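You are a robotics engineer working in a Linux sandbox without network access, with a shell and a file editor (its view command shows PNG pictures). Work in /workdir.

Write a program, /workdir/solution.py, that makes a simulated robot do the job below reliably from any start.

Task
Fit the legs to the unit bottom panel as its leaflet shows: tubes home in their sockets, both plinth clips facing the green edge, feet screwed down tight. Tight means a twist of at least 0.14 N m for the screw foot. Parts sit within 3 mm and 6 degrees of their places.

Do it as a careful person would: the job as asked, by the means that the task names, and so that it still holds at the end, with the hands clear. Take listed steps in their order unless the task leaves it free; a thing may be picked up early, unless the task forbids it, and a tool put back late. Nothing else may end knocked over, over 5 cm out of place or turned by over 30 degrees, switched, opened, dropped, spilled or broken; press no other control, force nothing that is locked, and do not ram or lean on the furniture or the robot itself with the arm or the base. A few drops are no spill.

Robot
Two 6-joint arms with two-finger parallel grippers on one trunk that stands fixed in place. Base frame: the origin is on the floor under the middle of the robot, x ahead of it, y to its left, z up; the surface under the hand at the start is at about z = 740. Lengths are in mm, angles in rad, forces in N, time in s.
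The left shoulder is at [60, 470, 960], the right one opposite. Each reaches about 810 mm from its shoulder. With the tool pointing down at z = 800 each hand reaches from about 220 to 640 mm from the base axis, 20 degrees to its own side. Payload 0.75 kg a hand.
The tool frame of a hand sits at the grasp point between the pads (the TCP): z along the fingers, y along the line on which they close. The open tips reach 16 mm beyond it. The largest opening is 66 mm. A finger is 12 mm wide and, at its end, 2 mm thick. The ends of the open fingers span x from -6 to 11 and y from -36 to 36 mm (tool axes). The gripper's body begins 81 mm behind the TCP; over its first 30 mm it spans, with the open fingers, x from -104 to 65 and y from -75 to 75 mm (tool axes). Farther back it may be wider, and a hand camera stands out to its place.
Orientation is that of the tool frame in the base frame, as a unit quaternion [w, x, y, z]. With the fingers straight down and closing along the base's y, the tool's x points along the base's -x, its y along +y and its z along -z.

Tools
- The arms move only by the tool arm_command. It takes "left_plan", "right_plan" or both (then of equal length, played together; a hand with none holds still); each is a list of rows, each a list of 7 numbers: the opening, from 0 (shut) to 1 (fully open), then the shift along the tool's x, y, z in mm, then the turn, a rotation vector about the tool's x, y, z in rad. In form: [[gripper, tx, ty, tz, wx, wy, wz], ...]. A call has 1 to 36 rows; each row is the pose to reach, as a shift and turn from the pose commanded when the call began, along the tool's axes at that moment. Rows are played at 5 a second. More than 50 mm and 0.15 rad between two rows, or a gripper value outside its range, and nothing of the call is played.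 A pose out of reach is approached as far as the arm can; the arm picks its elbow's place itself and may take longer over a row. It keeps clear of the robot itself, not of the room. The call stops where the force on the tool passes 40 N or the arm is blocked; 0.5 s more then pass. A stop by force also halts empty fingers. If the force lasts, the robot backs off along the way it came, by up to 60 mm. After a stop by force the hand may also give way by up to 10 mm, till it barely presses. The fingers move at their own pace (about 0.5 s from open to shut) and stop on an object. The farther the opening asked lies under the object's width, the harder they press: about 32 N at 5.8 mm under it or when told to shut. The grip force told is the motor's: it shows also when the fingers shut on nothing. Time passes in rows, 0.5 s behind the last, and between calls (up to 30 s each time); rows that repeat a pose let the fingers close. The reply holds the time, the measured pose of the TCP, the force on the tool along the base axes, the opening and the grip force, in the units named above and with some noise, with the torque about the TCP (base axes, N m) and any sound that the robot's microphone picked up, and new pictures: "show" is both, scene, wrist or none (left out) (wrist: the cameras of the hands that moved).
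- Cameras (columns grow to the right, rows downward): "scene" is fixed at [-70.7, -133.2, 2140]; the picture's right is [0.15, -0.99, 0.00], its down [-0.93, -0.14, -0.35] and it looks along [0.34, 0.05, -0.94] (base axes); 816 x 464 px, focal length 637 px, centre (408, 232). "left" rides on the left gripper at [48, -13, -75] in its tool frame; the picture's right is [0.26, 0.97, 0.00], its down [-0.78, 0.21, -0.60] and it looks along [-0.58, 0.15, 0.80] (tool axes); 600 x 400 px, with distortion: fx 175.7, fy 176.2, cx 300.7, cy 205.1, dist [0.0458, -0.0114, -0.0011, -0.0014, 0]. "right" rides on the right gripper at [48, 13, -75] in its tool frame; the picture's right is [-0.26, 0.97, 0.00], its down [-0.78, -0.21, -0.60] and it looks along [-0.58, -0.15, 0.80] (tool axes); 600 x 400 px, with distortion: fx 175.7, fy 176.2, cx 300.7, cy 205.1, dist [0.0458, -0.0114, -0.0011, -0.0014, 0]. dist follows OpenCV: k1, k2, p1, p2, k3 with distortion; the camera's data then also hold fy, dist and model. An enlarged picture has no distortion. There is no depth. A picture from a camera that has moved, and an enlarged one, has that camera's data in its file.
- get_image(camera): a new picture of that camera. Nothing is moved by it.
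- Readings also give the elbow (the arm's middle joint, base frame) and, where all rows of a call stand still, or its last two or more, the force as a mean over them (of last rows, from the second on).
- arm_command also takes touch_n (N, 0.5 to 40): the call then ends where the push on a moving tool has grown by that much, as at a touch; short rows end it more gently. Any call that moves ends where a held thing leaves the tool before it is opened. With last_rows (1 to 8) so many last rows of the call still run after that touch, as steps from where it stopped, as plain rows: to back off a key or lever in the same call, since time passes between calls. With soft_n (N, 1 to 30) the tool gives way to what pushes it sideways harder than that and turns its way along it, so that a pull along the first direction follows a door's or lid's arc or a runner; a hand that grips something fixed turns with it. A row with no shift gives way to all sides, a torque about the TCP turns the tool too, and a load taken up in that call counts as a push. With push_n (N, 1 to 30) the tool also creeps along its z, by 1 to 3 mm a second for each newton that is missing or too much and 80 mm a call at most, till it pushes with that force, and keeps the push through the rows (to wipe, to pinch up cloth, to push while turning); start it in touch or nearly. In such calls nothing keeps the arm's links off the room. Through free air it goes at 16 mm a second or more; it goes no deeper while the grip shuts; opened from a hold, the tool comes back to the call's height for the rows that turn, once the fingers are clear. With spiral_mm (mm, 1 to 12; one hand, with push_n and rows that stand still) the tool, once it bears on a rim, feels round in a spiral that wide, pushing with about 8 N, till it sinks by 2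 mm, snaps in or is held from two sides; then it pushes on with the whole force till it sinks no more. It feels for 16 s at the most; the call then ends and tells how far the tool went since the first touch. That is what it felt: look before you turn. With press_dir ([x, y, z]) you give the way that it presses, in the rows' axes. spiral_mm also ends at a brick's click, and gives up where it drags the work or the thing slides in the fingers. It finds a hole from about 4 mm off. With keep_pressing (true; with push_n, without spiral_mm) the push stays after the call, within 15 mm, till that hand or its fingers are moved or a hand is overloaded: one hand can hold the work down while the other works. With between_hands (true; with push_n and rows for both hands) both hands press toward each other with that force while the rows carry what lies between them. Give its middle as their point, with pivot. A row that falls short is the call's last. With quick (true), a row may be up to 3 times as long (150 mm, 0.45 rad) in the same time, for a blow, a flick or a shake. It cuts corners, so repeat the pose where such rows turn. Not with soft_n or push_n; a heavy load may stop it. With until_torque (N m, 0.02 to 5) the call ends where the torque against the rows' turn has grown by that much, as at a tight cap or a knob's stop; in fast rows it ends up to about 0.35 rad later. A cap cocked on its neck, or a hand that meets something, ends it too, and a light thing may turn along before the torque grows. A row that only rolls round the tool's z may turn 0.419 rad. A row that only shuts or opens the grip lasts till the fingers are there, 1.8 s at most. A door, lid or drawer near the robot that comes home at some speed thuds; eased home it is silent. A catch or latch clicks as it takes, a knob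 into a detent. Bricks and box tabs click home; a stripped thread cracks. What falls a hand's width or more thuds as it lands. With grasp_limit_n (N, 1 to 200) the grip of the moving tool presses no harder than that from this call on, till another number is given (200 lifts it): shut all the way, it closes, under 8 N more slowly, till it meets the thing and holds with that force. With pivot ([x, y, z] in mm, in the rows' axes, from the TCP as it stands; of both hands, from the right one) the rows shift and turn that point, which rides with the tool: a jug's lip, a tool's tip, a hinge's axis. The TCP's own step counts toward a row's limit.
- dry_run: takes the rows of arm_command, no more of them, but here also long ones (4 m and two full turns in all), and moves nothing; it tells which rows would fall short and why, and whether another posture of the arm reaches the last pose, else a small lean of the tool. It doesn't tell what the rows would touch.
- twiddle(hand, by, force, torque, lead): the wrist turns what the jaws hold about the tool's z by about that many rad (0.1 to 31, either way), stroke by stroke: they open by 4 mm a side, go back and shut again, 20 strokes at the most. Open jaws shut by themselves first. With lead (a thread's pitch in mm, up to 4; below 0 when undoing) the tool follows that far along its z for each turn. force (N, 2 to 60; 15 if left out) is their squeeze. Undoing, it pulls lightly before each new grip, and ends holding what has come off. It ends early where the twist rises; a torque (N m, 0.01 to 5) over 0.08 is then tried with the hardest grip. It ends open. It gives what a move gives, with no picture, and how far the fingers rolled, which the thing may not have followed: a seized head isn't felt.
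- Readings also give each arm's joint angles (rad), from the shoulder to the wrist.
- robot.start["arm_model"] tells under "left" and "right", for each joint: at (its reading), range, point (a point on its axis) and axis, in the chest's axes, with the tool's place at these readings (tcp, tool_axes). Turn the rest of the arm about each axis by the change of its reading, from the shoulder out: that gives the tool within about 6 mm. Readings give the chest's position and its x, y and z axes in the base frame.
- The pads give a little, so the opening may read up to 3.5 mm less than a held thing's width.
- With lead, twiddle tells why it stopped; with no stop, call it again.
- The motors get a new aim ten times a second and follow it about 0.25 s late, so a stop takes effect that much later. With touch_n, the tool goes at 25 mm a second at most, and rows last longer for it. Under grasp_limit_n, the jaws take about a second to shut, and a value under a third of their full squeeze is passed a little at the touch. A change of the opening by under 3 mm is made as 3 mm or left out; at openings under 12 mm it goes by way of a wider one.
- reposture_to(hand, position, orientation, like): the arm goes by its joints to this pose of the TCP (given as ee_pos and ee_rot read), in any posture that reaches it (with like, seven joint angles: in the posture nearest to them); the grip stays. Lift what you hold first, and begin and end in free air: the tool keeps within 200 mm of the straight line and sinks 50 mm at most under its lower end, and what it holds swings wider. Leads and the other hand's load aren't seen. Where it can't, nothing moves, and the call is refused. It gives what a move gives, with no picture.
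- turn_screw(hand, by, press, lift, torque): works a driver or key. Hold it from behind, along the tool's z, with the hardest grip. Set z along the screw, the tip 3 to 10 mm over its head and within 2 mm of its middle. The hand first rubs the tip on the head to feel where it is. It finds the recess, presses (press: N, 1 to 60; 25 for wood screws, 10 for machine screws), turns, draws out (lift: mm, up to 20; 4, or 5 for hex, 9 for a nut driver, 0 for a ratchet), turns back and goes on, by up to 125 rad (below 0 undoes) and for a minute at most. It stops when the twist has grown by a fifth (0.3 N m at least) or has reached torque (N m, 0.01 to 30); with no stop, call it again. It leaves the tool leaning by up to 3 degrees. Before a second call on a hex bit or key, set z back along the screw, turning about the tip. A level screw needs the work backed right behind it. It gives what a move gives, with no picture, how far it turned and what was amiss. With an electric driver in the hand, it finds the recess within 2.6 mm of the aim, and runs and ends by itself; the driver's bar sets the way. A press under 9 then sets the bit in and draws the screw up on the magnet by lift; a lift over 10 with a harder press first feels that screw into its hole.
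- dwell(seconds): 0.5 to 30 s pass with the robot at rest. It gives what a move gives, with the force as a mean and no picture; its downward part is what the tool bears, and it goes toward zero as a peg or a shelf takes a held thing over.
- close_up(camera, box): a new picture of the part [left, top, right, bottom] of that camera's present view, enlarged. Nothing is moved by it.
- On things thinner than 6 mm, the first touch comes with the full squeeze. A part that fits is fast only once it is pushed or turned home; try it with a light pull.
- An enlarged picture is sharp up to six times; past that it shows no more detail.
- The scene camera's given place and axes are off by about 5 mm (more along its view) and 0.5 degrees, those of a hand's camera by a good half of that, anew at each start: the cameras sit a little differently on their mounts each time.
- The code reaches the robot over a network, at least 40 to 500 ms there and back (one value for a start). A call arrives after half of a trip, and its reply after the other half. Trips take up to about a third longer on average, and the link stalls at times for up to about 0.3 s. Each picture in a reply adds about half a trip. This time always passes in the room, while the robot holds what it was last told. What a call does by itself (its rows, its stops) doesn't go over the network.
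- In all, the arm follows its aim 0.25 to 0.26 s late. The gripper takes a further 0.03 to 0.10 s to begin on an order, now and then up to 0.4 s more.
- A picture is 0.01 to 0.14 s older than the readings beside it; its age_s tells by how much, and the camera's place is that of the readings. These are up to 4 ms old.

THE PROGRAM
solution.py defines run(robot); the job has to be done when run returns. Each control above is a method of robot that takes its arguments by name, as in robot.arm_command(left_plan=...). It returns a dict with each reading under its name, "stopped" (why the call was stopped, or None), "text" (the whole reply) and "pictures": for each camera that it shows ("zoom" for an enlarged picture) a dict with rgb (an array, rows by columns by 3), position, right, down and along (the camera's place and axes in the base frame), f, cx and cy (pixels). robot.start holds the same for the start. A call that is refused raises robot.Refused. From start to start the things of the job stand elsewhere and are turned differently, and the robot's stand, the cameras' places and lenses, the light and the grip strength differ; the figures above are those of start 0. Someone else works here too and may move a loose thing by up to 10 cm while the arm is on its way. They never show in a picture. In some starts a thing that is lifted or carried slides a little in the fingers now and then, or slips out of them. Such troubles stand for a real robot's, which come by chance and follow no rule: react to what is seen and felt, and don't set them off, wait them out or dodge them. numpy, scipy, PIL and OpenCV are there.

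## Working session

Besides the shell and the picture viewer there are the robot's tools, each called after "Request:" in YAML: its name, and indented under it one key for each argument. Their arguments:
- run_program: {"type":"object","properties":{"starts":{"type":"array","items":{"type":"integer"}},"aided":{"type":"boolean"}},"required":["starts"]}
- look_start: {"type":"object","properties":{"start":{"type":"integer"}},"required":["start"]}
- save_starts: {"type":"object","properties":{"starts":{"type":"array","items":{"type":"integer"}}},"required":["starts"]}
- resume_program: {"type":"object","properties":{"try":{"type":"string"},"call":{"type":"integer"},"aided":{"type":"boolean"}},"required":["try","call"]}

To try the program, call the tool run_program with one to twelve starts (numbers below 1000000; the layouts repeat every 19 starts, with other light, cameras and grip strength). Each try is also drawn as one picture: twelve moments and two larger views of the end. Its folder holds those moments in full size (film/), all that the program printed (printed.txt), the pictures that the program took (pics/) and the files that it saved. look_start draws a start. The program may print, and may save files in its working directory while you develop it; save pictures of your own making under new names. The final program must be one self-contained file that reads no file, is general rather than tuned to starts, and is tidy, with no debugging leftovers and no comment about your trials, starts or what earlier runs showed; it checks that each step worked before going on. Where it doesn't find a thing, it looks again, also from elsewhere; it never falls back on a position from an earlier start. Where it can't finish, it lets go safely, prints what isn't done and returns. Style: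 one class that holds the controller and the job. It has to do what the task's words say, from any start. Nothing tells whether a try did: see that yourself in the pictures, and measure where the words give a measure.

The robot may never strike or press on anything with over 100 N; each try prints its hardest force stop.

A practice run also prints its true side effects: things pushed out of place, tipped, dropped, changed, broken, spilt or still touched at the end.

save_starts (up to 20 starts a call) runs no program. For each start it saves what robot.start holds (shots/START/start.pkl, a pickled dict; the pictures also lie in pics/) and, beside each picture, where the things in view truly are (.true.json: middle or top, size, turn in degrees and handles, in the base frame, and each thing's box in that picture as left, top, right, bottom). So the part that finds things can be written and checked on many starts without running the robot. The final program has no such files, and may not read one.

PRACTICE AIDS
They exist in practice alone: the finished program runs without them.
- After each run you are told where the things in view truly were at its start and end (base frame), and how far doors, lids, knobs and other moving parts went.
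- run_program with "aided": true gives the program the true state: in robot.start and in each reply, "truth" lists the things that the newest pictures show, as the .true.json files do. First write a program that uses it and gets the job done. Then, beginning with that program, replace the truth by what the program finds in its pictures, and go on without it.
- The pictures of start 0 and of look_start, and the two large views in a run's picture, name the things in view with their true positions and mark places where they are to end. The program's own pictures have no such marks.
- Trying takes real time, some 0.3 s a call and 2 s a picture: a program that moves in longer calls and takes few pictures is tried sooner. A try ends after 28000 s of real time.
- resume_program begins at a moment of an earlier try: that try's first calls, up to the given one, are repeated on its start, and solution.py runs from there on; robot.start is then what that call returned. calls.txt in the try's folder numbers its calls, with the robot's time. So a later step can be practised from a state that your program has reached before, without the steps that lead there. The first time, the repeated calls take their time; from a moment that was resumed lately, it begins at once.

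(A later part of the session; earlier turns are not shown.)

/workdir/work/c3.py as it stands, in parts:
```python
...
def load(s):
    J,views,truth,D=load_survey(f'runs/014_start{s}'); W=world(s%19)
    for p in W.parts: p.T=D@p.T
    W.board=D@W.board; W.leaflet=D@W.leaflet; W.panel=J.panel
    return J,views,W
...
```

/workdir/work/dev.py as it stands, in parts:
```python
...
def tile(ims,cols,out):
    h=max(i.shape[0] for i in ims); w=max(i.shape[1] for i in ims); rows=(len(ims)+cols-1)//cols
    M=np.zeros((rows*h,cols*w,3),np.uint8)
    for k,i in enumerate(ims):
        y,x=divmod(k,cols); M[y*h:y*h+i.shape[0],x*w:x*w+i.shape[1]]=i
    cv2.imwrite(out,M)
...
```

```bash
cd /workdir && cat src/50_control.py src/60_route.py src/65_find.py
```

```text
class Trouble(Exception):
    """A step did not work out."""


class LegFitter:
    """Drives both arms and fits the legs.

    The motors' readings are a few degrees off, so a Kalman filter learns each arm's joint offsets and
    camera mount from every sight of the panel. All poses are true poses in the frame so found.
    """

    OFFSETS, MOUNT, SAG, LOCAL = slice(0, 6), slice(6, 12), slice(12, 18), slice(18, 24)
    SCENE, PANEL, RISE = slice(48, 54), slice(54, 57), 57
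    LOCAL_ERROR = np.array([0.6] * 3 + [0.003] * 3)

    def __init__(self, robot):
        self.robot = robot
        self.arms = [make_arm(robot.start, name) for name in ("left", "right")]
        for k, arm in enumerate(self.arms):
            arm.states = slice(24 * k, 24 * k + 24)
            arm.held, arm.grip, arm.lag, arm.way, arm.friction = None, 1.0, np.zeros(6), np.zeros(6), FRICTION
            arm.sent = chain(arm, arm.q)[0]
        own = np.r_[0.015, 0.012, 0.012, 0.03, 0.03, 0.03, [2.5] * 3, [0.005] * 3,
                    1e-5, 0.001, 0.002, 0.003, 0.003, 1e-5, self.LOCAL_ERROR]
        self.state = np.zeros(58)
        self.doubt = np.diag(np.r_[own, own, 5, 5, 10, [0.01] * 3, 30, 30, 0.2, 3] ** 2)
        self.panel, self.fitted, self.sounds = None, [], []
        self.note(robot.start)

    # ------------------------------------------------------------ where the hands truly are

    def note(self, reply):
        """Takes in the readings of a reply."""
        self.reply = reply
        for arm in self.arms:
            q = np.array(reply[arm.name + "_joint angles"])[MOVING_JOINTS] * arm.sign
            before, now = chain(arm, arm.q)[0], chain(arm, q)[0]
            J = jacobian(arm, q, now[:3, 3])[:3]
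            arm.q = q + J.T @ np.linalg.solve(J @ J.T + 5e4 * np.eye(3), reply[arm.name + "_ee_pos"] - now[:3, 3])
            arm.opening, arm.force = reply[arm.name + "_opening"], np.array(reply[arm.name + "_force"])
            arm.torque = np.array(reply[arm.name + "_wrist_torque"])
            distance, angle = apart(before, now)
            kept = np.exp(-distance / 150 - angle / 0.8)
            k = np.arange(58)[arm.states][self.LOCAL]
            self.state[k] *= kept
            self.doubt[k] *= kept
            self.doubt[:, k] *= kept
            self.doubt[k, k] += (1 - kept ** 2) * self.LOCAL_ERROR ** 2

    def tool(self, arm, q=None):
        q, own = arm.q if q is None else q, self.state[arm.states]
        true_angles = q + own[self.OFFSETS] + own[self.SAG] * weight_torques(arm, q)
        return shift(z=self.state[self.RISE]) @ chain(arm, true_angles)[0] @ step(own[self.LOCAL])

    def mount(self, arm):
        return arm.mount @ step(self.state[arm.states][self.MOUNT])

    def motor_angles(self, arm, T):
        """The readings at which the tool truly has the pose T."""
        own = self.state[arm.states]
        q, _ = angles_for(arm, shift(z=-self.state[self.RISE]) @ T @ inverse(step(own[self.LOCAL])))
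        return q - own[self.OFFSETS] - own[self.SAG] * weight_torques(arm, q)

    def in_hand(self, arm):
        """The held part's pose in the tool frame. It is kept relative to the camera that saw it."""
        return self.mount(arm) @ arm.held.from_camera

    # ------------------------------------------------------------ pictures

    def view_of(self, picture, arm=None):
        view = make_view(picture)
        view.arm = arm
        if arm is not None:
            view.q, view.opening = angles_for(arm, view.told @ inverse(arm.mount))[0], arm.opening
        return self.placed(view)

    def placed(self, view):
        """Gives a view the camera pose that is now believed."""
        if view.arm is None:
            view.T = shift(z=self.state[self.RISE]) @ view.told @ step(self.state[self.SCENE])
        else:
            tool = self.tool(view.arm, view.q)
            view.T = tool @ self.mount(view.arm)
            view.screens = [(FINGERS[k], tool @ shift(y=k * view.opening / 2)) for k in (-1, 1)]
        return view

    def picture(self, arm=None):
        """A new view from an arm's camera, or from the scene camera."""
        name = arm.name if arm else "scene"
        return self.view_of(self.robot.get_image(camera=name)["pictures"][name], arm)

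    def close_up(self, view, points):
        """An enlarged view of these points, or None where they are out of the picture."""
        pixels = project(view, np.asarray(points))
        low, high = np.maximum(pixels.min(0) - 4, 0), np.minimum(pixels.max(0) + 4, view.size)
        if (high - low).min() < 8:
            return None
        box = [int(v) for v in (*low, *high)]
        reply = self.robot.close_up(camera=view.arm.name if view.arm else "scene", box=box)
        return self.view_of(reply["pictures"]["zoom"], view.arm)

    def panel_influence(self, view):
        """How each state shifts the panel, as a twist in its own frame, in this view."""
        H = np.zeros((6, 58))
        H[2, self.RISE] = 1
        if view.arm is None:
            H[:, self.SCENE] = adjoint(view.T)
        else:
            J = jacobian(view.arm, view.q, np.zeros(3))
            H[:, view.arm.states] = np.hstack([J, adjoint(view.T), J * weight_torques(view.arm, view.q),
                                               adjoint(self.tool(view.arm, view.q))])
        H = -adjoint(inverse(self.panel)) @ H
        H[[0, 1, 5], self.PANEL] = np.eye(3)
        return H

    def assembly(self):
        """The panel with the tubes that are home in it, as one shape."""
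        return PANEL + [solid for k in self.fitted for solid in SEATED_TUBES[k]]

    def sight_panel(self, views, others=()):
        """Fits the panel in views from one place and corrects the filter. Tells whether it was seen."""
        H, shape = self.panel_influence(views[0]), self.assembly()
        spread = H @ self.doubt @ H.T + np.diag([0.1] * 3 + [3e-4] * 3) ** 2
        edges = visible_edges(views[0], shape, self.panel, others, 8.0)
        if len(edges.points) < 25:
            return False
        draws = np.random.default_rng(0).standard_normal((600, 6)) @ np.linalg.cholesky(spread).T
        guesses = [self.panel] + [self.panel @ step(d) for d in draws[:40]]
        pixels = np.array([project(views[0], moved(T, edges.points)) for T in guesses])
        unsure = np.median(np.linalg.norm(pixels - pixels[0], axis=2))
        starts = [self.panel]
        if unsure > 3:
            guesses += [self.panel @ step(1.3 * d) for d in draws]
            starts = [guesses[k] for k in np.argsort(-agreement(views[0], edges, guesses, min(unsure / 3, 3)))[:3]]
        fits = [fit(views[:1], shape, self.panel, spread, others, (8, 4, 2) if unsure > 3 else (5, 2), 4.0, T)
                for T in starts]
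        best = max(fits, key=lambda f: f.share)
        if len(views) > 1:
            best = fit(views, shape, self.panel, spread, others, (6, 3), 2.5, best.T)
        if best.share < 0.55 or best.seen < 40:
            return False
        change = self.doubt @ H.T @ np.linalg.solve(spread, twist_of(inverse(self.panel) @ best.T))
        gain = best.information @ np.linalg.inv(np.eye(6) + spread @ best.information)
        self.doubt -= self.doubt @ H.T @ gain @ H @ self.doubt
        self.doubt = (self.doubt + self.doubt.T) / 2
        self.state += change
        self.panel = self.panel @ upright([*change[self.PANEL][:2], 0], change[self.PANEL][2])
        for view in views:
            self.placed(view)
        return True

    # ------------------------------------------------------------ moving

    def play(self, arm, poses, grip=None, **options):
        """Sends commanded tool poses as rows, in as many calls as it takes. Tells whether none was stopped."""
        arm.grip = arm.grip if grip is None else grip
        rows, last = [], arm.sent
        for T in poses:
            distance, angle = apart(last, T)
            count = int(max(distance / 49, angle / 0.147)) + 1
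            rows += [between(last, T, (k + 1) / count) for k in range(count)]
            last = T
        while rows:
            plan = [twist_of(inverse(arm.sent) @ T) for T in rows[:36]]
            plan = plan[:next((k for k, row in enumerate(plan) if np.linalg.norm(row[3:]) > 2), 36)]
            self.note(self.robot.arm_command(**{arm.name + "_plan": [[arm.grip, *row.tolist()] for row in plan]},
                                             **options))
            arm.sent, rows = rows[len(plan) - 1], rows[len(plan):]
            if self.reply["stopped"]:
                arm.sent, arm.way = chain(arm, arm.q)[0], np.zeros(6)
                return False
        return True

    def trailing(self, arm, q):
        """How far each joint rests from its command, through weight and friction."""
        return arm.lag + DROOP * weight_torques(arm, q) - arm.way * arm.friction

    def learn_trailing(self, arm, gain):
        """Corrects the model of droop and friction by where the arm came to rest in free air."""
        surprise = gain * (arm.q - angles_for(arm, arm.sent)[0] - self.trailing(arm, arm.q))
        friction = np.clip(arm.friction - 0.3 * surprise * arm.way, 0.6 * FRICTION, 1.4 * FRICTION)
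        arm.lag = arm.lag + surprise + arm.way * (friction - arm.friction)
        arm.friction = friction

    def follow(self, arm, angles, grip=None, **options):
        """Takes the motors through a list of angles, a row for each, allowing for friction."""
        poses, before = [], arm.q
        for q in angles:
            arm.way = np.clip(arm.way + (q - before) / 0.001, -1, 1)
            poses.append(chain(arm, q - self.trailing(arm, q))[0])
            before = q
        return self.play(arm, poses, grip, **options)

    def line(self, arm, T, speed=200.0, grip=None, free=True, **options):
        """Takes the tool along a straight line to a true pose, easing off at the end."""
        start = self.tool(arm)
        distance, angle = apart(start, T)
        count = int(max(distance * 5 / speed, angle / 0.12)) + 1
        shares = [*(np.arange(1, count) / count), 1 - 0.25 / count, 1]
        done = self.follow(arm, [self.motor_angles(arm, between(start, T, s)) for s in shares], grip, **options)
        if done and free:
            self.learn_trailing(arm, 0.4)
        return done

    def nudge(self, arm, T, point, height_weight=0.4):
        """One small step toward a pose, by those joints alone that help more than their friction harms."""
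        now = self.tool(arm)
        at = moved(now, point)
        weights = np.array([1, 1, height_weight, 45, 45, 35])
        miss = np.r_[moved(T, point) - at, rotvec(T[:3, :3] @ now[:3, :3].T)] * weights
        J = jacobian(arm, arm.q, at) * weights[:, None]
        used = J * JOINT_SETS[:, None]
        changes = np.linalg.solve(used.transpose(0, 2, 1) @ used + 25 * np.eye(6), (miss @ used)[..., None])[..., 0]
        slack = JOINT_SETS * (0.12 * np.abs(np.sign(changes) - arm.way) * arm.friction + 2e-4)
        best = (((changes @ J.T - miss) ** 2).sum(1) + slack ** 2 @ (J ** 2).sum(0)).argmin()
        self.learn_trailing(arm, 1.0)
        arm.way = np.where(JOINT_SETS[best], np.sign(changes[best]), arm.way)
        q = arm.q + changes[best]
        return self.play(arm, [chain(arm, q - self.trailing(arm, q))[0]])

    def settle(self, arm, T, level=0.5, height=2.0, point=(0, 0, 0), tries=6):
        """Brings a point of the tool to within so many mm of where it is at the pose T."""
        for attempt in range(tries + 1):
            now = self.tool(arm)
            miss = moved(T, point) - moved(now, point)
            if np.hypot(*miss[:2]) < level and abs(miss[2]) < height and apart(now, T)[1] < 0.02:
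                return True
            if attempt == tries or not self.nudge(arm, T, point):
                return False

    def take_posture(self, arm, T):
        """Goes to a pose by the joints, which also makes the commanded pose known again."""
        q = self.motor_angles(arm, T)
        goal = chain(arm, q)[0]
        x, y, z, w = Rotation.from_matrix(goal[:3, :3]).as_quat()
        self.note(self.robot.reposture_to(hand=arm.name, position=goal[:3, 3].tolist(), orientation=[w, x, y, z],
                                          like=np.insert(q * arm.sign, 2, 0).tolist()))
        arm.sent, arm.way = goal, np.zeros(6)

    # ------------------------------------------------------------ planning

    def where(self, part):
        """A part's pose. That of a part on a socket is kept relative to the panel."""
        return part.T if part.socket is None else self.panel @ part.T

    def obstacles(self, without=None):
        blocks = bulk(SURROUNDINGS) + bulk(BOARD, self.board) + bulk(PANEL, self.panel) + bulk(LEAFLET, self.leaflet)
        return blocks + [b for part in self.parts if part is not without for b in bulk(part.kind.hull, self.where(part))]

    def hold_costs(self, kind, places, blocks, rise=30.0):
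        """Costs by place, arm, grasp and spin about the part's axis."""
        poses = np.array(places)[:, None, None] @ kind.spins @ kind.grasps[:, None]
        return np.stack([pose_costs(arm, poses, kind.openings[:, None], blocks, rise) for arm in self.arms], 1)

    def socket_costs(self, kind, socket):
        """Costs by arm and grasp of fitting a part. A hexagon may need any of 60 degrees of spin."""
        seat = self.panel @ shift(*SOCKETS[socket], kind.seat)
        costs = self.hold_costs(kind, [seat], self.obstacles(), kind.stroke + 20)[0]
        if kind is TUBES:
            costs = np.max([np.roll(costs, k, 2) for k in range(5)], 0)
            costs += [[np.exp(3 - h.lean / (7 * DEG)) if h.lean > 0 and h.T[2, 3] > 60 else np.inf] for h in kind.holds]
        return costs.min(2)

    def spare_places(self, kind, rests):
        """Free places on the panel and the board where a part can be put down in between."""
        spots = [self.panel @ shift(x, y) for x in (-90, -45, 0, 45, 90) for y in (-35, 0, 35)]
        spots += [self.board @ shift(x, k * y) for x in (-110, -40, 30, 100) for y in (210, 290, 370) for k in (-1, 1)]
        blocks, places = self.obstacles(), []
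        for spot in spots:
            higher = [b for b in blocks if b.T[2, 3] + b.half[2] > spot[2, 3] + 3]
            for rest in rests:
                round_about = len(kind.spins) > 1 and abs(rest[2, 2]) > 0.99
                turned = np.array([spot @ upright([0, 0, 0], k * 20 * DEG) @ rest for k in range(1 if round_about else 18)])
                places += list(turned[room_left([patch_of(kind.corners, 12.0)], turned, higher).min(1) > 0])
        return places

    def urgencies(self, loose, at_hand):
        """A part on its way goes first; then a fallen one, while the panel has room, or one that hems it in."""
        places = [self.where(part) for part in loose]
        urgency = np.array([2 if part.moves else int(T[2, 2] < 0.9) for part, T in zip(loose, places)]) * at_hand
        for k in np.flatnonzero(~at_hand):
            urgency[[gap(places[k][:3, 3], T[:3, 3]) < 130 for T in places] & at_hand & (urgency == 0)] = 1
        return urgency

    def plan_move(self, kind, socket):
        """The first move on the cheapest way of any loose part to a socket. Where no hand can do it in one
        go, the part is put down and taken anew; a free tube serves as a stand for a foot."""
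        loose = [part for part in self.parts if part.kind is kind and not part.done]
        taking = np.array([self.hold_costs(kind, [self.where(part)], self.obstacles(part))[0].min(2) for part in loose])
        fitting = self.socket_costs(kind, socket)
        stands = [k for k in range(4) if kind is FEET and k != socket and not self.part_on(k, FEET)]
        stops = [Record(socket=k, T=None, costs=self.socket_costs(kind, k)) for k in stands]
        urgency = self.urgencies(loose, taking.min((1, 2)) < MOVE_COST)
        for rests in ([], kind.rests[:1], kind.rests[1:2]):
            places = self.spare_places(kind, rests)
            if places:
                costs = self.hold_costs(kind, places, self.obstacles()).min(3) + (3 if kind is FEET else 0)
                stops += [Record(socket=None, T=T, costs=c) for T, c in zip(places, costs)]
            options = np.array([fitting] + [stop.costs for stop in stops])
            onward = np.r_[0, np.full(len(stops), np.inf)]
            for _ in range(3):
                best = (options + onward[:, None, None]).min(0)
                onward[1:] = (options[1:] + best).min((1, 2)) + MOVE_COST
            total = taking[:, None] + options + onward[:, None, None]
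            if total[urgency == urgency.max()].min() < (1.2 if not rests else 4) * MOVE_COST:
                break
        if not np.isfinite(total.min()):
            return None
        which = (total.min((1, 2, 3)) - 10 * MOVE_COST * urgency).argmin()
        stop, arm, grasp = np.unravel_index(total[which].argmin(), total.shape[1:])
        return Record(part=loose[which], arm=self.arms[arm], hold=kind.holds[grasp], cost=total[which].min(),
                      socket=stops[stop - 1].socket if stop else socket, T=stops[stop - 1].T if stop else None)

    def part_on(self, socket, kind):
        return next((part for part in self.parts if part.socket == socket and part.kind is kind), None)

    # ------------------------------------------------------------ finding the parts

    def scenery(self, without=None):
        """The shapes and poses of all that is known, apart from one part."""
        return ([(BOARD, self.board), (PANEL, self.panel), (SURROUNDINGS[:1], np.eye(4))]
                + [(part.kind.shape, self.where(part)) for part in self.parts if part is not without])

    def floor_heights(self, spots, with_racks):
        """The height of what a part would stand on at each spot. An upright one goes into a rack's holes."""
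        heights = np.full(len(spots), TABLE_Z)
        for block in bulk(BOARD[:3 if with_racks else 1], self.board) + bulk(PANEL[:1], self.panel):
            over = distances(block, np.c_[spots[:, :2], np.full(len(spots), block.T[2, 3])]) < 0
            heights[over] = np.maximum(heights[over], block.T[2, 3] + block.half[2])
        return heights

    def likely_spots(self, views, images, kind, area):
        """Spots in an area (a frame and its half sizes), best first, where something unknown stands out."""
        spots = area[0] @ grid_about(np.eye(4), (*area[1], 0), (8, 8, 1))
        spots[:, 2, 3] = self.floor_heights(spots[:, :3, 3], False)
        total, weight = 0.0, 0.5
        for view, image in zip(views, images):
            values, seen = values_at(view, image.spots, image.free, spots, np.outer(kind.probes, UP))
            seen = seen * nearness(view, spots[:, None, :3, 3])
            total, weight = total + np.sqrt(values) * seen, weight + seen
        score, chosen = (total / weight).max(1), []
        for k in np.argsort(-score)[:np.count_nonzero(score > 0.15)]:
            if all(gap(spots[k, :3, 3], at) > 36 for at in chosen):
                chosen.append(spots[k, :3, 3])
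        return chosen

    def taken(self, points):
        """Which of these points lie in or at a known part."""
        blocks = [b for part in self.parts for b in bulk(part.kind.hull, self.where(part))] + bulk(PANEL[1:], self.panel)
        return np.min([distances(b, points) for b in blocks], 0) < 12

    def identify(self, views, images, kind, at):
        """The best match of a part near a spot: upright if that fits well, else lying in any way."""
        def merit(k):
            probes = values_at(views[k], images[k].free, images[k].free, shift(*at)[None], kind.corners)[1]
            return probes.mean() * nearness(views[k], at)
        chosen = [k for k in sorted(range(len(views)), key=merit)[::-1][:4] if merit(k) > 0.15]
        views, images = [views[k] for k in chosen], [images[k] for k in chosen]
        best = Record(score=0.0)
        for rest, yaws in zip(kind.rests, kind.yaws):
            if best.score > SURE_MATCH or not views:
                break
            spots = grid_about(shift(*at), (32, 32, 0), (4, 4, 1))[:, :3, 3]
            spots[:, 2] = self.floor_heights(spots, rest[2, 2] < 0.99)
            scores, poses = sweep(views, images, kind.outline, spots, [upright([0, 0, 0], a * DEG) @ rest for a in yaws])
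            scores[self.taken(poses[:, :3, :3] @ kind.middle + poses[:, :3, 3])] = 0
            if scores.max() > best.score:
                best = Record(score=scores.max(), T=poses[scores.argmax()], views=views)
        return best

    def find_parts(self, views, kind, area):
        """Looks in an area for the parts of a kind that are missing, the sure matches first."""
        def add(match):
            if self.missing(kind) and not self.taken(moved(match.T, kind.middle)):
                T = fit(match.views, kind.outline, match.T, level_doubt(kind, match.T, 4.0, 0.15), self.scenery(), (4, 2)).T
                self.parts.append(Record(kind=kind, T=T, socket=None, done=False, moves=0))
                self.trace(kind, match, T, True)
        known = [(PANEL[1:], self.panel), (LEAFLET, self.leaflet)] + self.scenery()[3:]
        images, doubtful = [search_images(view, known, kind.cue) for view in views], []
        for at in self.likely_spots(views, images, kind, area)[:16]:
            if self.missing(kind) and not self.taken(at + 15 * UP):
                match = self.identify(views, images, kind, at)
                self.trace(kind, match, None, False)
                add(match) if match.score > SURE_MATCH else doubtful.append(match)
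        for match in sorted(doubtful, key=lambda m: -m.score):
            if match.score > FAIR_MATCH:
                add(match)

    def missing(self, kind):
        return kind.count - sum(part.kind is kind for part in self.parts)
```

```bash
cd /workdir && for f in work/devtail.py work/ex.py work/dev.py work/c1.py work/c3.py work/c5.py work/d1.py work/c7.py work/par.sh work/build.sh work/e10.py; do echo "## $f"; cat $f; done
```

```text
## work/devtail.py


import pickle, time, traceback, os
np.set_printoptions(precision=1,suppress=True,linewidth=200)
_LOG=open('log.txt','w')
def log(*a):
    print(*a,file=_LOG); _LOG.flush()
class Rec:
    def __init__(s, robot):
        s.r = robot; s.start = robot.start; s.Refused = robot.Refused; s.log = [('start', {}, robot.start, None)]; s.job=None; s.truth=robot.start.get('truth'); s.n=0
    def __getattr__(s, n):
        f = getattr(s.r, n)
        def g(**k):
            snap=s.job and dict(sent=[a.sent.copy() for a in s.job.arms],state=s.job.state.copy(),panel=s.job.panel,q=[a.q.copy() for a in s.job.arms],opening=[a.opening for a in s.job.arms])
            s.n+=1
            r = f(**k); s.log.append((n, k, r, snap))
            if r.get('truth'): s.truth=r['truth']
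            if r.get('stopped'): log('   #%d STOPPED'%s.n,r['stopped'][:230])
            for key in r:
                if 'sound' in key or 'heard' in key: log('   #%d'%s.n,key,r[key])
            return r
        return g
    def save(s):
        pickle.dump(s.log, open('log.pkl', 'wb'))
    def mark(s,name,**extra):
        d={k:v for k,v in s.job.__dict__.items() if k!='robot' and not callable(v)}
        pickle.dump((s.n,d,extra),open('mark_%s.pkl'%name,'wb')); log('MARK',name,s.n)
    def restore(s,path):
        s.n,d,extra=pickle.load(open(path,'rb')); J=LegFitter.__new__(LegFitter); J.__dict__.update(d); J.robot=s; s.job=J; return J,extra
def true_panel(things):
    t=[t for t in things if t['name']=='unit bottom panel'][0]
    return upright([*t['centre'][:2],PANEL_Z],(t['yaw']+90)*DEG)
def run(robot):
    rb=Rec(robot)
    try: experiment(rb)
    except Exception: log(traceback.format_exc()); print(traceback.format_exc()[-600:])
    finally: rb.save()
## work/ex.py
def mk(rb,J):
    def rep(tag,a,T=None,pt=(0,0,0)):
        qc=angles_for(a,a.sent)[0]
        m=None if T is None else np.r_[moved(J.tool(a),pt)-moved(T,pt),rotvec(J.tool(a)[:3,:3]@T[:3,:3].T)/DEG]
        log('#%d'%rb.n,tag,'t',J.reply['time_s'],'miss',m,'lag',((a.q-qc)*1000).round().astype(int),'way',a.way.round().astype(int),'F',a.force,'M',a.torque*10,'o',a.opening)
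    return rep
def settle_log(J,rep,a,T,pt=(0,0,0),level=0.5):
    for k in range(6):
        if J.settle(a,T,level,point=pt,tries=0): break
        J.nudge(a,T,pt); rep('  nudge',a,T,pt)
def calibrate(J,a,rep):
    s=1 if a.name=='left' else -1; P=J.panel[:3,3]
    for k,(dx,dy,z,hd,t) in enumerate([(-100,200,200,-60,-10),(-40,120,150,-90,0),(-60,100,150,0,0),(0,20,150,-45,30)]):
        T=pose(attitude(s*hd*DEG,t*DEG),P+[dx,s*dy,z])
        J.take_posture(a,T) if k==0 else J.line(a,T)
        ok=J.sight_panel([J.picture(a)]); rep('cal %s'%ok,a,T)
def park(J,a):
    J.line(a,pose(attitude(0,0),[300,470 if a.name=='left' else -470,1020]))
def locate(J,a,shape,T,prior):
    v=J.picture(a); f=fit([v],shape,T,prior,(),(10,5,2)); z=J.close_up(v,moved(f.T,[[x,y,z] for x in(-35,35) for y in (-35,35) for z in (0,shape[-1].z1+10)]))
    f=fit([v,z],shape,T,prior,(),(10,5,3),1.5,f.T); log('  locate',twist_of(inverse(T)@f.T)*[1,1,1,57,57,57],round(f.share,2),round(f.seen)); return f.T
def see(J,a,shape,G,prior,yaws=(0,),box=(-40,40)):
    v=J.picture(a); t=J.tool(a)@G; z=J.close_up(v,moved(t,[[x,y,z] for x in(-35,35) for y in (-35,35) for z in box]))
    C=inverse(v.T)@t
    ok=J.sight_panel([v,z],[(shape,t)]); t=v.T@C
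    f=max([fit([v,z],shape,t@upright([0,0,0],y*DEG),prior,[(J.assembly(),J.panel)],(10,5,3),1.5) for y in yaws],key=lambda f:f.share)
    rel=inverse(J.panel)@f.T
    log('  see',ok,twist_of(inverse(t)@f.T)*[1,1,1,57,57,57],round(f.share,2),round(f.seen),'rel',rel[:3,3],rel[:2,2]/DEG,round(bearing(rel[:3,0])/DEG,1))
    return inverse(J.tool(a))@f.T
def tr(rb,name,near):
    t=min([t for t in rb.truth if t['name']==name],key=lambda t:gap(t['centre'],near)); log('   truth',name,t['centre'],t['yaw'],t['tilt'])
def extra(J):
    log('   text',[l[:300] for l in J.reply['text'].split('\n') if not l.startswith(('left_','right_','chest','time_s','stops'))])
def see2(J,a,shape,G,prior,tube):
    v=J.picture(a); t=J.tool(a)@G; z=J.close_up(v,moved(t,[[x,y,z] for x in(-35,35) for y in (-35,35) for z in (-30,44)]))
    C=inverse(v.T)@t
    ok=J.sight_panel([v],[(shape,t)]); t=v.T@C; J.placed(z)
    f=fit([v,z],shape,t,prior,[(J.assembly(),J.panel)],(10,5,3),1.5)
    g=fit([v,z],ROUND_TUBE,tube,[2,2,.5,.003,.003,1e-4],[(PANEL,J.panel),(shape,f.T)],(10,5,3),1.5)
    rel=inverse(J.panel)@f.T
    log('  see',ok,twist_of(inverse(t)@f.T)*[1,1,1,57,57,57],round(f.share,2),round(f.seen),'rel',rel[:3,3],rel[:2,2]/DEG,round(bearing(rel[:3,0])/DEG,1),'tube top',moved(inverse(J.panel)@g.T,[0,0,96]),round(g.share,2),round(g.seen))
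    return inverse(J.tool(a))@f.T,g.T
def swing(J,a,T,n=25):
    q0=a.q; q1=J.motor_angles(a,T); J.follow(a,[q0+(q1-q0)*s for s in np.linspace(0,1,n)[1:]])
## work/dev.py
import glob, pickle, json, time, sys, os
import numpy as np
np.set_printoptions(precision=2,suppress=True,linewidth=200)
_src=''.join(open(_f).read() for _f in sorted(glob.glob('/workdir/src/[0-8]*.py')))
open('/tmp/all_src.py','w').write(_src)
exec(compile(_src,'/tmp/all_src.py','exec'))
def load_pic(path):
    p=json.load(open(path[:-4]+'.json')); p['rgb']=cv2.imread(path)[:,:,::-1].copy(); return p
def draw(view,things,scale=1,others=(),im=None,col=(0,255,0),spacing=2.0):
    if im is None: im=cv2.resize((view.rgb[:,:,::-1]**0.7*255).astype(np.uint8),None,fx=scale,fy=scale,interpolation=cv2.INTER_CUBIC)
    for shape,T in things:
        e=visible_edges(view,shape,T,others,spacing)
        for u,v in project(view,moved(T,e.points)): cv2.circle(im,(int(((u+.5)*scale-.5)*16),int(((v+.5)*scale-.5)*16)),10,col,-1,cv2.LINE_AA,4)
    return im
def tile(ims,cols,out):
    h=max(i.shape[0] for i in ims); w=max(i.shape[1] for i in ims); rows=(len(ims)+cols-1)//cols
    M=np.zeros((rows*h,cols*w,3),np.uint8)
    for k,i in enumerate(ims):
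        y,x=divmod(k,cols); M[y*h:y*h+i.shape[0],x*w:x*w+i.shape[1]]=i
    cv2.imwrite(out,M)
def read_pose(r,h):
    w,x,y,z=r[h+'_ee_rot']; return pose(Rotation.from_quat([x,y,z,w]).as_matrix(),r[h+'_ee_pos'])
def true_panel(things):
    t=[t for t in things if t['name']=='unit bottom panel'][0]
    return upright([*t['centre'][:2],PANEL_Z],(t['yaw']+90)*DEG)
def load_mark(path):
    n,d,extra=pickle.load(open(path,'rb')); J=LegFitter.__new__(LegFitter); J.__dict__.update(d); return J,extra
def load_log(run): return pickle.load(open(run+'/log.pkl','rb'))
def load_survey(run,mark='mark_end.pkl'):
    J,_=load_mark(run+'/'+mark); lg=load_log(run); views=[]; truth={}
    for i,(n,k,r,snap) in enumerate(lg):
        for t in r.get('truth') or []:
            if not any(t['name']==o['name'] and gap(t['centre'],o['centre'])<5 for o in truth.values()): truth[len(truth)]=t
        if n=='get_image':
            c=k['camera']; a=None if c=='scene' else J.arms[c=='right']
            if a: a.opening=snap['opening'][c=='right']
            views.append(J.view_of(r['pictures'][c],a))
    truth=list(truth.values()); D=J.panel@inverse(true_panel(truth)); D=shift(*(J.panel[:3,3]-true_panel(truth)[:3,3]))
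    return J,views,truth,D
def ortho(view,T,x0,x1,y0,y1,res=1.0):
    X,Y=np.meshgrid(np.arange(x1,x0,-res),np.arange(y1,y0,-res),indexing='ij')
    return (sample(view.rgb,project(view,moved(T,np.stack([X,Y,0*X],-1))))[:,:,::-1]**0.8*255).astype(np.uint8).copy()
def grid(im,x0,x1,y0,y1,res,st=20):
    for x in range(int(np.ceil(x0/st))*st,x1,st):
        r=int((x1-x)/res); cv2.line(im,(0,r),(im.shape[1],r),(255,255,0) if x%100 else (0,0,255),1) if x%100==0 else cv2.line(im,(0,r),(12,r),(255,255,0),1); cv2.putText(im,str(x),(12,r+3),0,0.35,(255,255,0))
    for y in range(int(np.ceil(y0/st))*st,y1,st):
        c=int((y1-y)/res); cv2.line(im,(c,0),(c,im.shape[0] if y%100==0 else 12),(0,0,255),1); cv2.putText(im,str(y),(c-10,22),0,0.33,(255,255,0))
    return im
## work/c1.py
exec(open('/workdir/work/b1.py').read().split("if __name__")[0])
def world(s):
    st=pickle.load(open(f'/workdir/shots/{s}/start.pkl','rb'))
    J=LegFitter(Record(start=st)); th=pickle.load(open('/workdir/work/truths.pkl','rb'))[s]
    J.panel=true_panel(th); J.parts=[]
    for t in th:
        c=np.array(t['centre']); y=(t.get('yaw',0)+90)*DEG
        if 'board' in t['name']: J.board=upright([*c[:2],BOARD_Z],y)
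        if 'leaflet' in t['name']: J.leaflet=upright([*c[:2],TABLE_Z],y)@shift(-96.5)@pose(rot([0,28.7*DEG,0]))
        if t['name']=='leg tube':
            T=upright(c-[0,0,48],y) if t['tilt']<45 else upright([*c[:2],740])@TUBES.rests[1]
            J.parts.append(Record(kind=TUBES,T=T,socket=None,done=False,moves=0))
        if t['name']=='plinth clip':
            T=upright(c-[0,0,16],y)@shift(8) if t['tilt']<45 else upright([*c[:2],740],4*DEG)@CLIPS.rests[1]
            J.parts.append(Record(kind=CLIPS,T=T,socket=None,done=False,moves=0))
        if t['name']=='screw foot': J.parts.append(Record(kind=FEET,T=upright(c-[0,0,22]),socket=None,done=False,moves=0))
    if not hasattr(J,'leaflet'): J.leaflet=J.board@shift(190,0,-9)@pose(rot([0,28.7*DEG,0]))
    return J
if __name__=='__main__':
  for s in map(int,sys.argv[1:]):
    J=world(s); out=[]; t0=time.time()
    for kind,socks,a in ((TUBES,range(4),0),(CLIPS,range(2),0),(FEET,range(4),1)):
        for k in sorted(socks,key=lambda k:-gap(moved(J.panel,[*SOCKETS[k],0]),J.arms[a].shoulder)):
            txt=kind.name[0]+str(k)+':'
            for n in range(6):
                m=J.plan_move(kind,k)
                if m is None: txt+='FAIL'; break
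                l=m.hold.lean/DEG
                txt+='%s%d'%(m.arm.name[0].upper(),round(l))+('p' if m.hold.width<5 else '')+('[%d]'%m.cost if n==0 else '')
                m.part.moves+=1; m.part.socket=m.socket; m.part.T=m.T if m.socket is None else shift(*SOCKETS[m.socket],kind.seat)
                if m.socket==k:
                    m.part.done=True
                    if kind is FEET: m.part.T=shift(z=-12)@m.part.T
                    break
                txt+='>n%d>'%m.socket if m.socket is not None else '>(%d,%d%s)>'%(*moved(inverse(J.panel),moved(m.T,kind.middle))[:2].round(),'' if m.T[2,2]>.9 else ' ly')
            out.append(txt)
    print(s,'%.0fs'%(time.time()-t0),' '.join(out),flush=True)
## work/c3.py
exec(open('/workdir/work/c1.py').read().split("if __name__=='__main__':\n  for s in map")[0])
def load(s):
    J,views,truth,D=load_survey(f'runs/014_start{s}'); W=world(s%19)
    for p in W.parts: p.T=D@p.T
    W.board=D@W.board; W.leaflet=D@W.leaflet; W.panel=J.panel
    return J,views,W
if __name__=='__main__':
  for s in (21,25,28,29):
    J,views,W=load(s)
    things=[(PANEL,W.panel),(BOARD,W.board),(LEAFLET,W.leaflet),(SURROUNDINGS[:1],np.eye(4))]+[(p.kind.shape,p.T) for p in W.parts]
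    for i in (0,1,3,5,6,7):
        v=views[i]; eye=v.T[:3,3]; out=[]
        rng=Record(uniform=lambda a,b,n:np.array(a)+np.random.rand(*n)*(np.array(b)-a))
        def col(P):
            px=project(v,P); ok=in_picture(v,px)&(cast(v.screens,eye,unit(P-eye))[0]>1e4)
            if ok.sum()<3: return None
            return np.median(sample(v.rgb,px[ok][None])[0],0)
        w=col(moved(W.panel,rng.uniform([-100,-60,0],[100,60,0],(200,3))))
        if w is None: continue
        def f(c): return '      -        ' if c is None else '%4.2f %4.2f %4.2f '%(c.mean()/w.mean(),c[0]/c[1]*w[1]/w[0],c[2]/c[1]*w[1]/w[2])
        sg=-1 if i in(1,2,3,4) else 1
        t=[f(col(moved(W.board,rng.uniform([-140,170*sg,0],[-90,400*sg,0],(100,3))))),f(col(moved(W.board,rng.uniform([-40,210*sg,24],[60,330*sg,24],(100,3))))),f(col(moved(W.board,rng.uniform([-100,440*sg,-9],[200,500*sg,-9],(100,3)))))]
        for k,P in ((TUBES,[[0,0,z] for z in (30,45,60,75)]),(CLIPS,[[19.5*np.cos(a),19.5*np.sin(a),17] for a in np.linspace(1,5.2,8)]),(FEET,[[x,0,44] for x in (-10,0,10)])):
            t.append(f(col(np.vstack([moved(p.T,P) for p in W.parts if p.kind is k]))))
        print(s,i,w.round(2),'|'.join(t))
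## work/c5.py
exec(open('/workdir/work/c3.py').read().split("if __name__=='__main__':\n  for s in (")[0])
for s in map(int,sys.argv[1:]):
    J,views,W=load(s); t0=time.time(); wv=views[1:]
    J.board=W.board; J.leaflet=W.leaflet; J.parts=[]
    out=[]
    def trace(kind,b,T,added):
        if b.score==0: return
        T=b.T if T is None else T
        c=moved(T,kind.middle); p=min([p for p in W.parts if p.kind is kind],key=lambda p:gap(moved(p.T,kind.middle),c)); e=np.linalg.norm(moved(p.T,kind.middle)-c)
        ang=np.degrees(np.arccos(np.clip(p.T[:3,0 if kind is CLIPS else 2]@T[:3,0 if kind is CLIPS else 2],-1,1)))
        if kind is TUBES: ang=min(ang,180-ang)
        good=e<8 and ang<20
        if added: out.append('%s%d'%(kind.name[0].upper()+('' if T[2,2]>.9 else '_'),100*b.score)+('' if good else '!!%d/%d'%(e,ang)))
        elif not good: false.append(b.score)
    J.trace=trace
    for k in (TUBES,FEET,CLIPS):
        false=[]; J.find_parts(wv,k,(J.board@shift(70),(240,480))); out.append('[%d:%d] |'%(len(false),100*max(false,default=0)))
    print(s,'%.0fs'%(time.time()-t0),len(J.parts),' '.join(out),flush=True)
## work/d1.py
def prepared(view,things,blur=1.2):
    free=cv2.erode(full_size(view,pixel_owners(view,things)==-1),np.ones((3,3)))
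    light,blue,red=log_colours(view,blur)
    return np.dstack([light,-blue*1.6,free]).astype(np.float32)
def support(view,image,edges,poses,off=2.0,sat=0.25):
    R, p = poses[:, :3, :3].transpose(0, 2, 1), poses[:, None, :3, 3]
    pixels = project(view, edges.points @ R + p)
    k=len(poses)//2
    normal = unit(project(view,(edges.points+0.2*edges.across) @ R[k] + p[k]) - pixels[k]) * off
    a,b=sample(image,pixels+normal),sample(image,pixels-normal)
    seen=(np.minimum(a[...,2],b[...,2])>.9)&in_picture(view,pixels)
    trust=np.minimum(1,np.linalg.norm(edges.change,axis=1)/0.25); trust=trust/edges.total
    s=np.tanh(((a-b)[...,:2]*unit(edges.change)).sum(2)/sat)
    return (s*seen)@trust, seen@trust
def all_edges(view,shape,T,spacing,others=()):
    v=Record(**{**view.__dict__,'screens':[]}); e=visible_edges(v,shape,T,others,spacing,margin=-150)
    e.total=max(np.minimum(1,np.linalg.norm(e.change,axis=1)/0.25).sum(),1e-3); return e
def sweep(J,views,images,shape,rest,yaws,area,stride=4,cell=20):
    nx,ny=[int(np.ceil(2*n/stride/cell))*cell for n in area[1]]
    X,Y=np.meshgrid((np.arange(nx)-nx/2)*stride,(np.arange(ny)-ny/2)*stride,indexing='ij')
    at=moved(area[0],np.stack([X,Y,0*X],-1)); at[...,2]=J.floor_heights(at.reshape(-1,3),rest[2,2]<.99).reshape(nx,ny)
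    best=np.zeros((nx,ny),np.float32); which=np.zeros((nx,ny))
    for yaw in yaws:
        base=upright([0,0,0],yaw*DEG)@rest; total=np.zeros((nx,ny)); weight=np.full((nx,ny),0.5)
        for view,image in zip(views,images):
            sc=np.zeros((nx,ny),np.float32); w=np.zeros((nx,ny),np.float32)
            for i in range(0,nx,cell):
                for j in range(0,ny,cell):
                    spots=at[i:i+cell,j:j+cell].reshape(-1,3); mid=spots.mean(0); d=np.linalg.norm(mid-view.T[:3,3])
                    if d>520 or not in_picture(view,project(view,mid),-40): continue
                    e=all_edges(view,shape,shift(*mid)@base,8.0)
                    if len(e.points)<5: continue
                    poses=np.tile(base,(len(spots),1,1)); poses[:,:3,3]+=spots
                    s,ww=support(view,image,e,poses); g=min(1,(380/d)**3)
                    sc[i:i+cell,j:j+cell]=g*s.reshape(cell,cell); w[i:i+cell,j:j+cell]=g*ww.reshape(cell,cell)
            total+=0.5*(sc+cv2.dilate(sc,np.ones((3,3)))); weight+=w
        s=(total/weight).astype(np.float32); which[s>best]=yaw; best=np.maximum(best,s)
    pk=np.argwhere((best>=cv2.dilate(best,np.ones((11,11))))&(best>.15))
    return sorted([Record(at=at[i,j],yaw=which[i,j],score=best[i,j]) for i,j in pk],key=lambda b:-b.score),best
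RING=[cylinder(RING_RADIUS,RING_HEIGHT-1,RING_HEIGHT,WHITE_TOP,WHITE,(polygon(17.5,16),WOOD))]
## work/c7.py
exec(open('/workdir/work/c3.py').read().split("if __name__=='__main__':\n  for s in (")[0]); exec(open('/workdir/work/d1.py').read())
for s in map(int,sys.argv[1:]):
    J,views,W=load(s); t0=time.time(); wv=views[1:]; J.board=W.board; J.leaflet=W.leaflet; J.parts=[]
    ims=[prepared(v,[(PANEL[1:],J.panel),(LEAFLET,J.leaflet)]) for v in wv]; out=[]
    for nm,kind,shape,rest,yaws in (('t',TUBES,ROUND_TUBE,np.eye(4),[0]),('f',FEET,FOOT,np.eye(4),[0]),('c',CLIPS,RING,np.eye(4),[0]),('ly',TUBES,ROUND_TUBE,TUBES.rests[1],range(0,180,20))):
        ps=[p for p in W.parts if p.kind is kind and (p.T[2,2]>.9)==(nm!='ly')]
        if not ps: continue
        bl,_=sweep(J,wv,ims,shape,rest,yaws,(J.board@shift(70),(240,480)))
        P=[moved(p.T,kind.middle*(nm=='ly')) for p in ps]
        tr=[max([b.score for b in bl if gap(b.at,p)<14],default=0) for p in P]; fa=[b.score for b in bl if min(gap(b.at,p) for p in P)>45][:2]
        out.append(nm+' '+' '.join('%d'%(100*x) for x in sorted(tr))+' / '+' '.join('%d'%(100*x) for x in fa))
    print(s,'%.0fs'%(time.time()-t0),' | '.join(out),flush=True)
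## work/par.sh
#!/bin/bash
# par.sh script args...: runs the script on two halves of the args
s=$1; shift; n=$#; h=$(( (n+1)/2 )); a=("$@")
(OMP_NUM_THREADS=1 OPENBLAS_NUM_THREADS=1 python3 $s "${a[@]:0:h}" > /tmp/o1 2>&1 & OMP_NUM_THREADS=1 OPENBLAS_NUM_THREADS=1 python3 $s "${a[@]:h}" > /tmp/o2 2>&1; wait); cat /tmp/o1 /tmp/o2
## work/build.sh
#!/bin/bash
cd /workdir; cat src/[0-8]*.py work/devtail.py "$@" > solution.py; python3 -m py_compile solution.py
## work/e10.py
def experiment(rb):
    J=LegFitter(rb); rb.job=J; L,R=J.arms
    for a,s in ((L,1),(R,-1)): J.take_posture(a,pose(attitude(0,0),[280,s*500,1020]))
    J.picture()
    J.panel=true_panel(rb.start['truth']); P=J.panel[:3,3].copy()
    for a,s in ((R,-1),(L,1)):
        for k,(dx,dy,z,hd,t) in enumerate([(-70,230,200,0,0),(70,300,220,0,5),(0,300,240,-90,0),(20,100,170,-45,15)]):
            T=pose(attitude(s*hd*DEG,t*DEG),P+[dx,s*dy,z])
            while angles_for(a,T)[1]<20: T=shift(*(unit(a.shoulder-T[:3,3])*[5,5,0]))@T
            swing(J,a,T,12); ok=J.sight_panel([J.picture(a)]); log(a.name,k,ok,J.tool(a)[:3,3]-T[:3,3],J.panel[:3,3]-P)
        if a is R: swing(J,a,pose(attitude(0,0),[280,s*500,1020]),12)
    rb.mark('end')
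```

```bash
cd /workdir && cat work/mont.py && cat > work/v1.py <<'EOF'
exec(open('/workdir/work/c3.py').read().split("if __name__=='__main__':\n  for s in (")[0])
J,views,W=load(int(sys.argv[1]))
tile([(v.rgb[:,:,::-1]**0.8*255).astype(np.uint8)[:400,-600:] if i else cv2.resize((v.rgb[:,:,::-1]**0.8*255).astype(np.uint8),(600,341)) for i,v in enumerate(views)],3,'work/a.png')
EOF
python3 work/v1.py 20
```

```text
import sys, cv2, numpy as np
out=sys.argv[1]; cols=int(sys.argv[2]); sc=float(sys.argv[3]); fs=sys.argv[4:]
ims=[cv2.imread(f) for f in fs]
ims=[cv2.resize(i,None,fx=sc,fy=sc,interpolation=cv2.INTER_AREA if sc<1 else cv2.INTER_CUBIC) for i in ims]
h=max(i.shape[0] for i in ims); w=max(i.shape[1] for i in ims)
rows=(len(ims)+cols-1)//cols
M=np.zeros((rows*h,cols*w,3),np.uint8)
for k,(i,f) in enumerate(zip(ims,fs)):
    y,x=divmod(k,cols); M[y*h:y*h+i.shape[0],x*w:x*w+i.shape[1]]=i
    cv2.putText(M,f.split('/')[-1][:-4],(x*w+4,y*h+14),0,0.5,(0,255,255),1)
cv2.imwrite(out,M)
```

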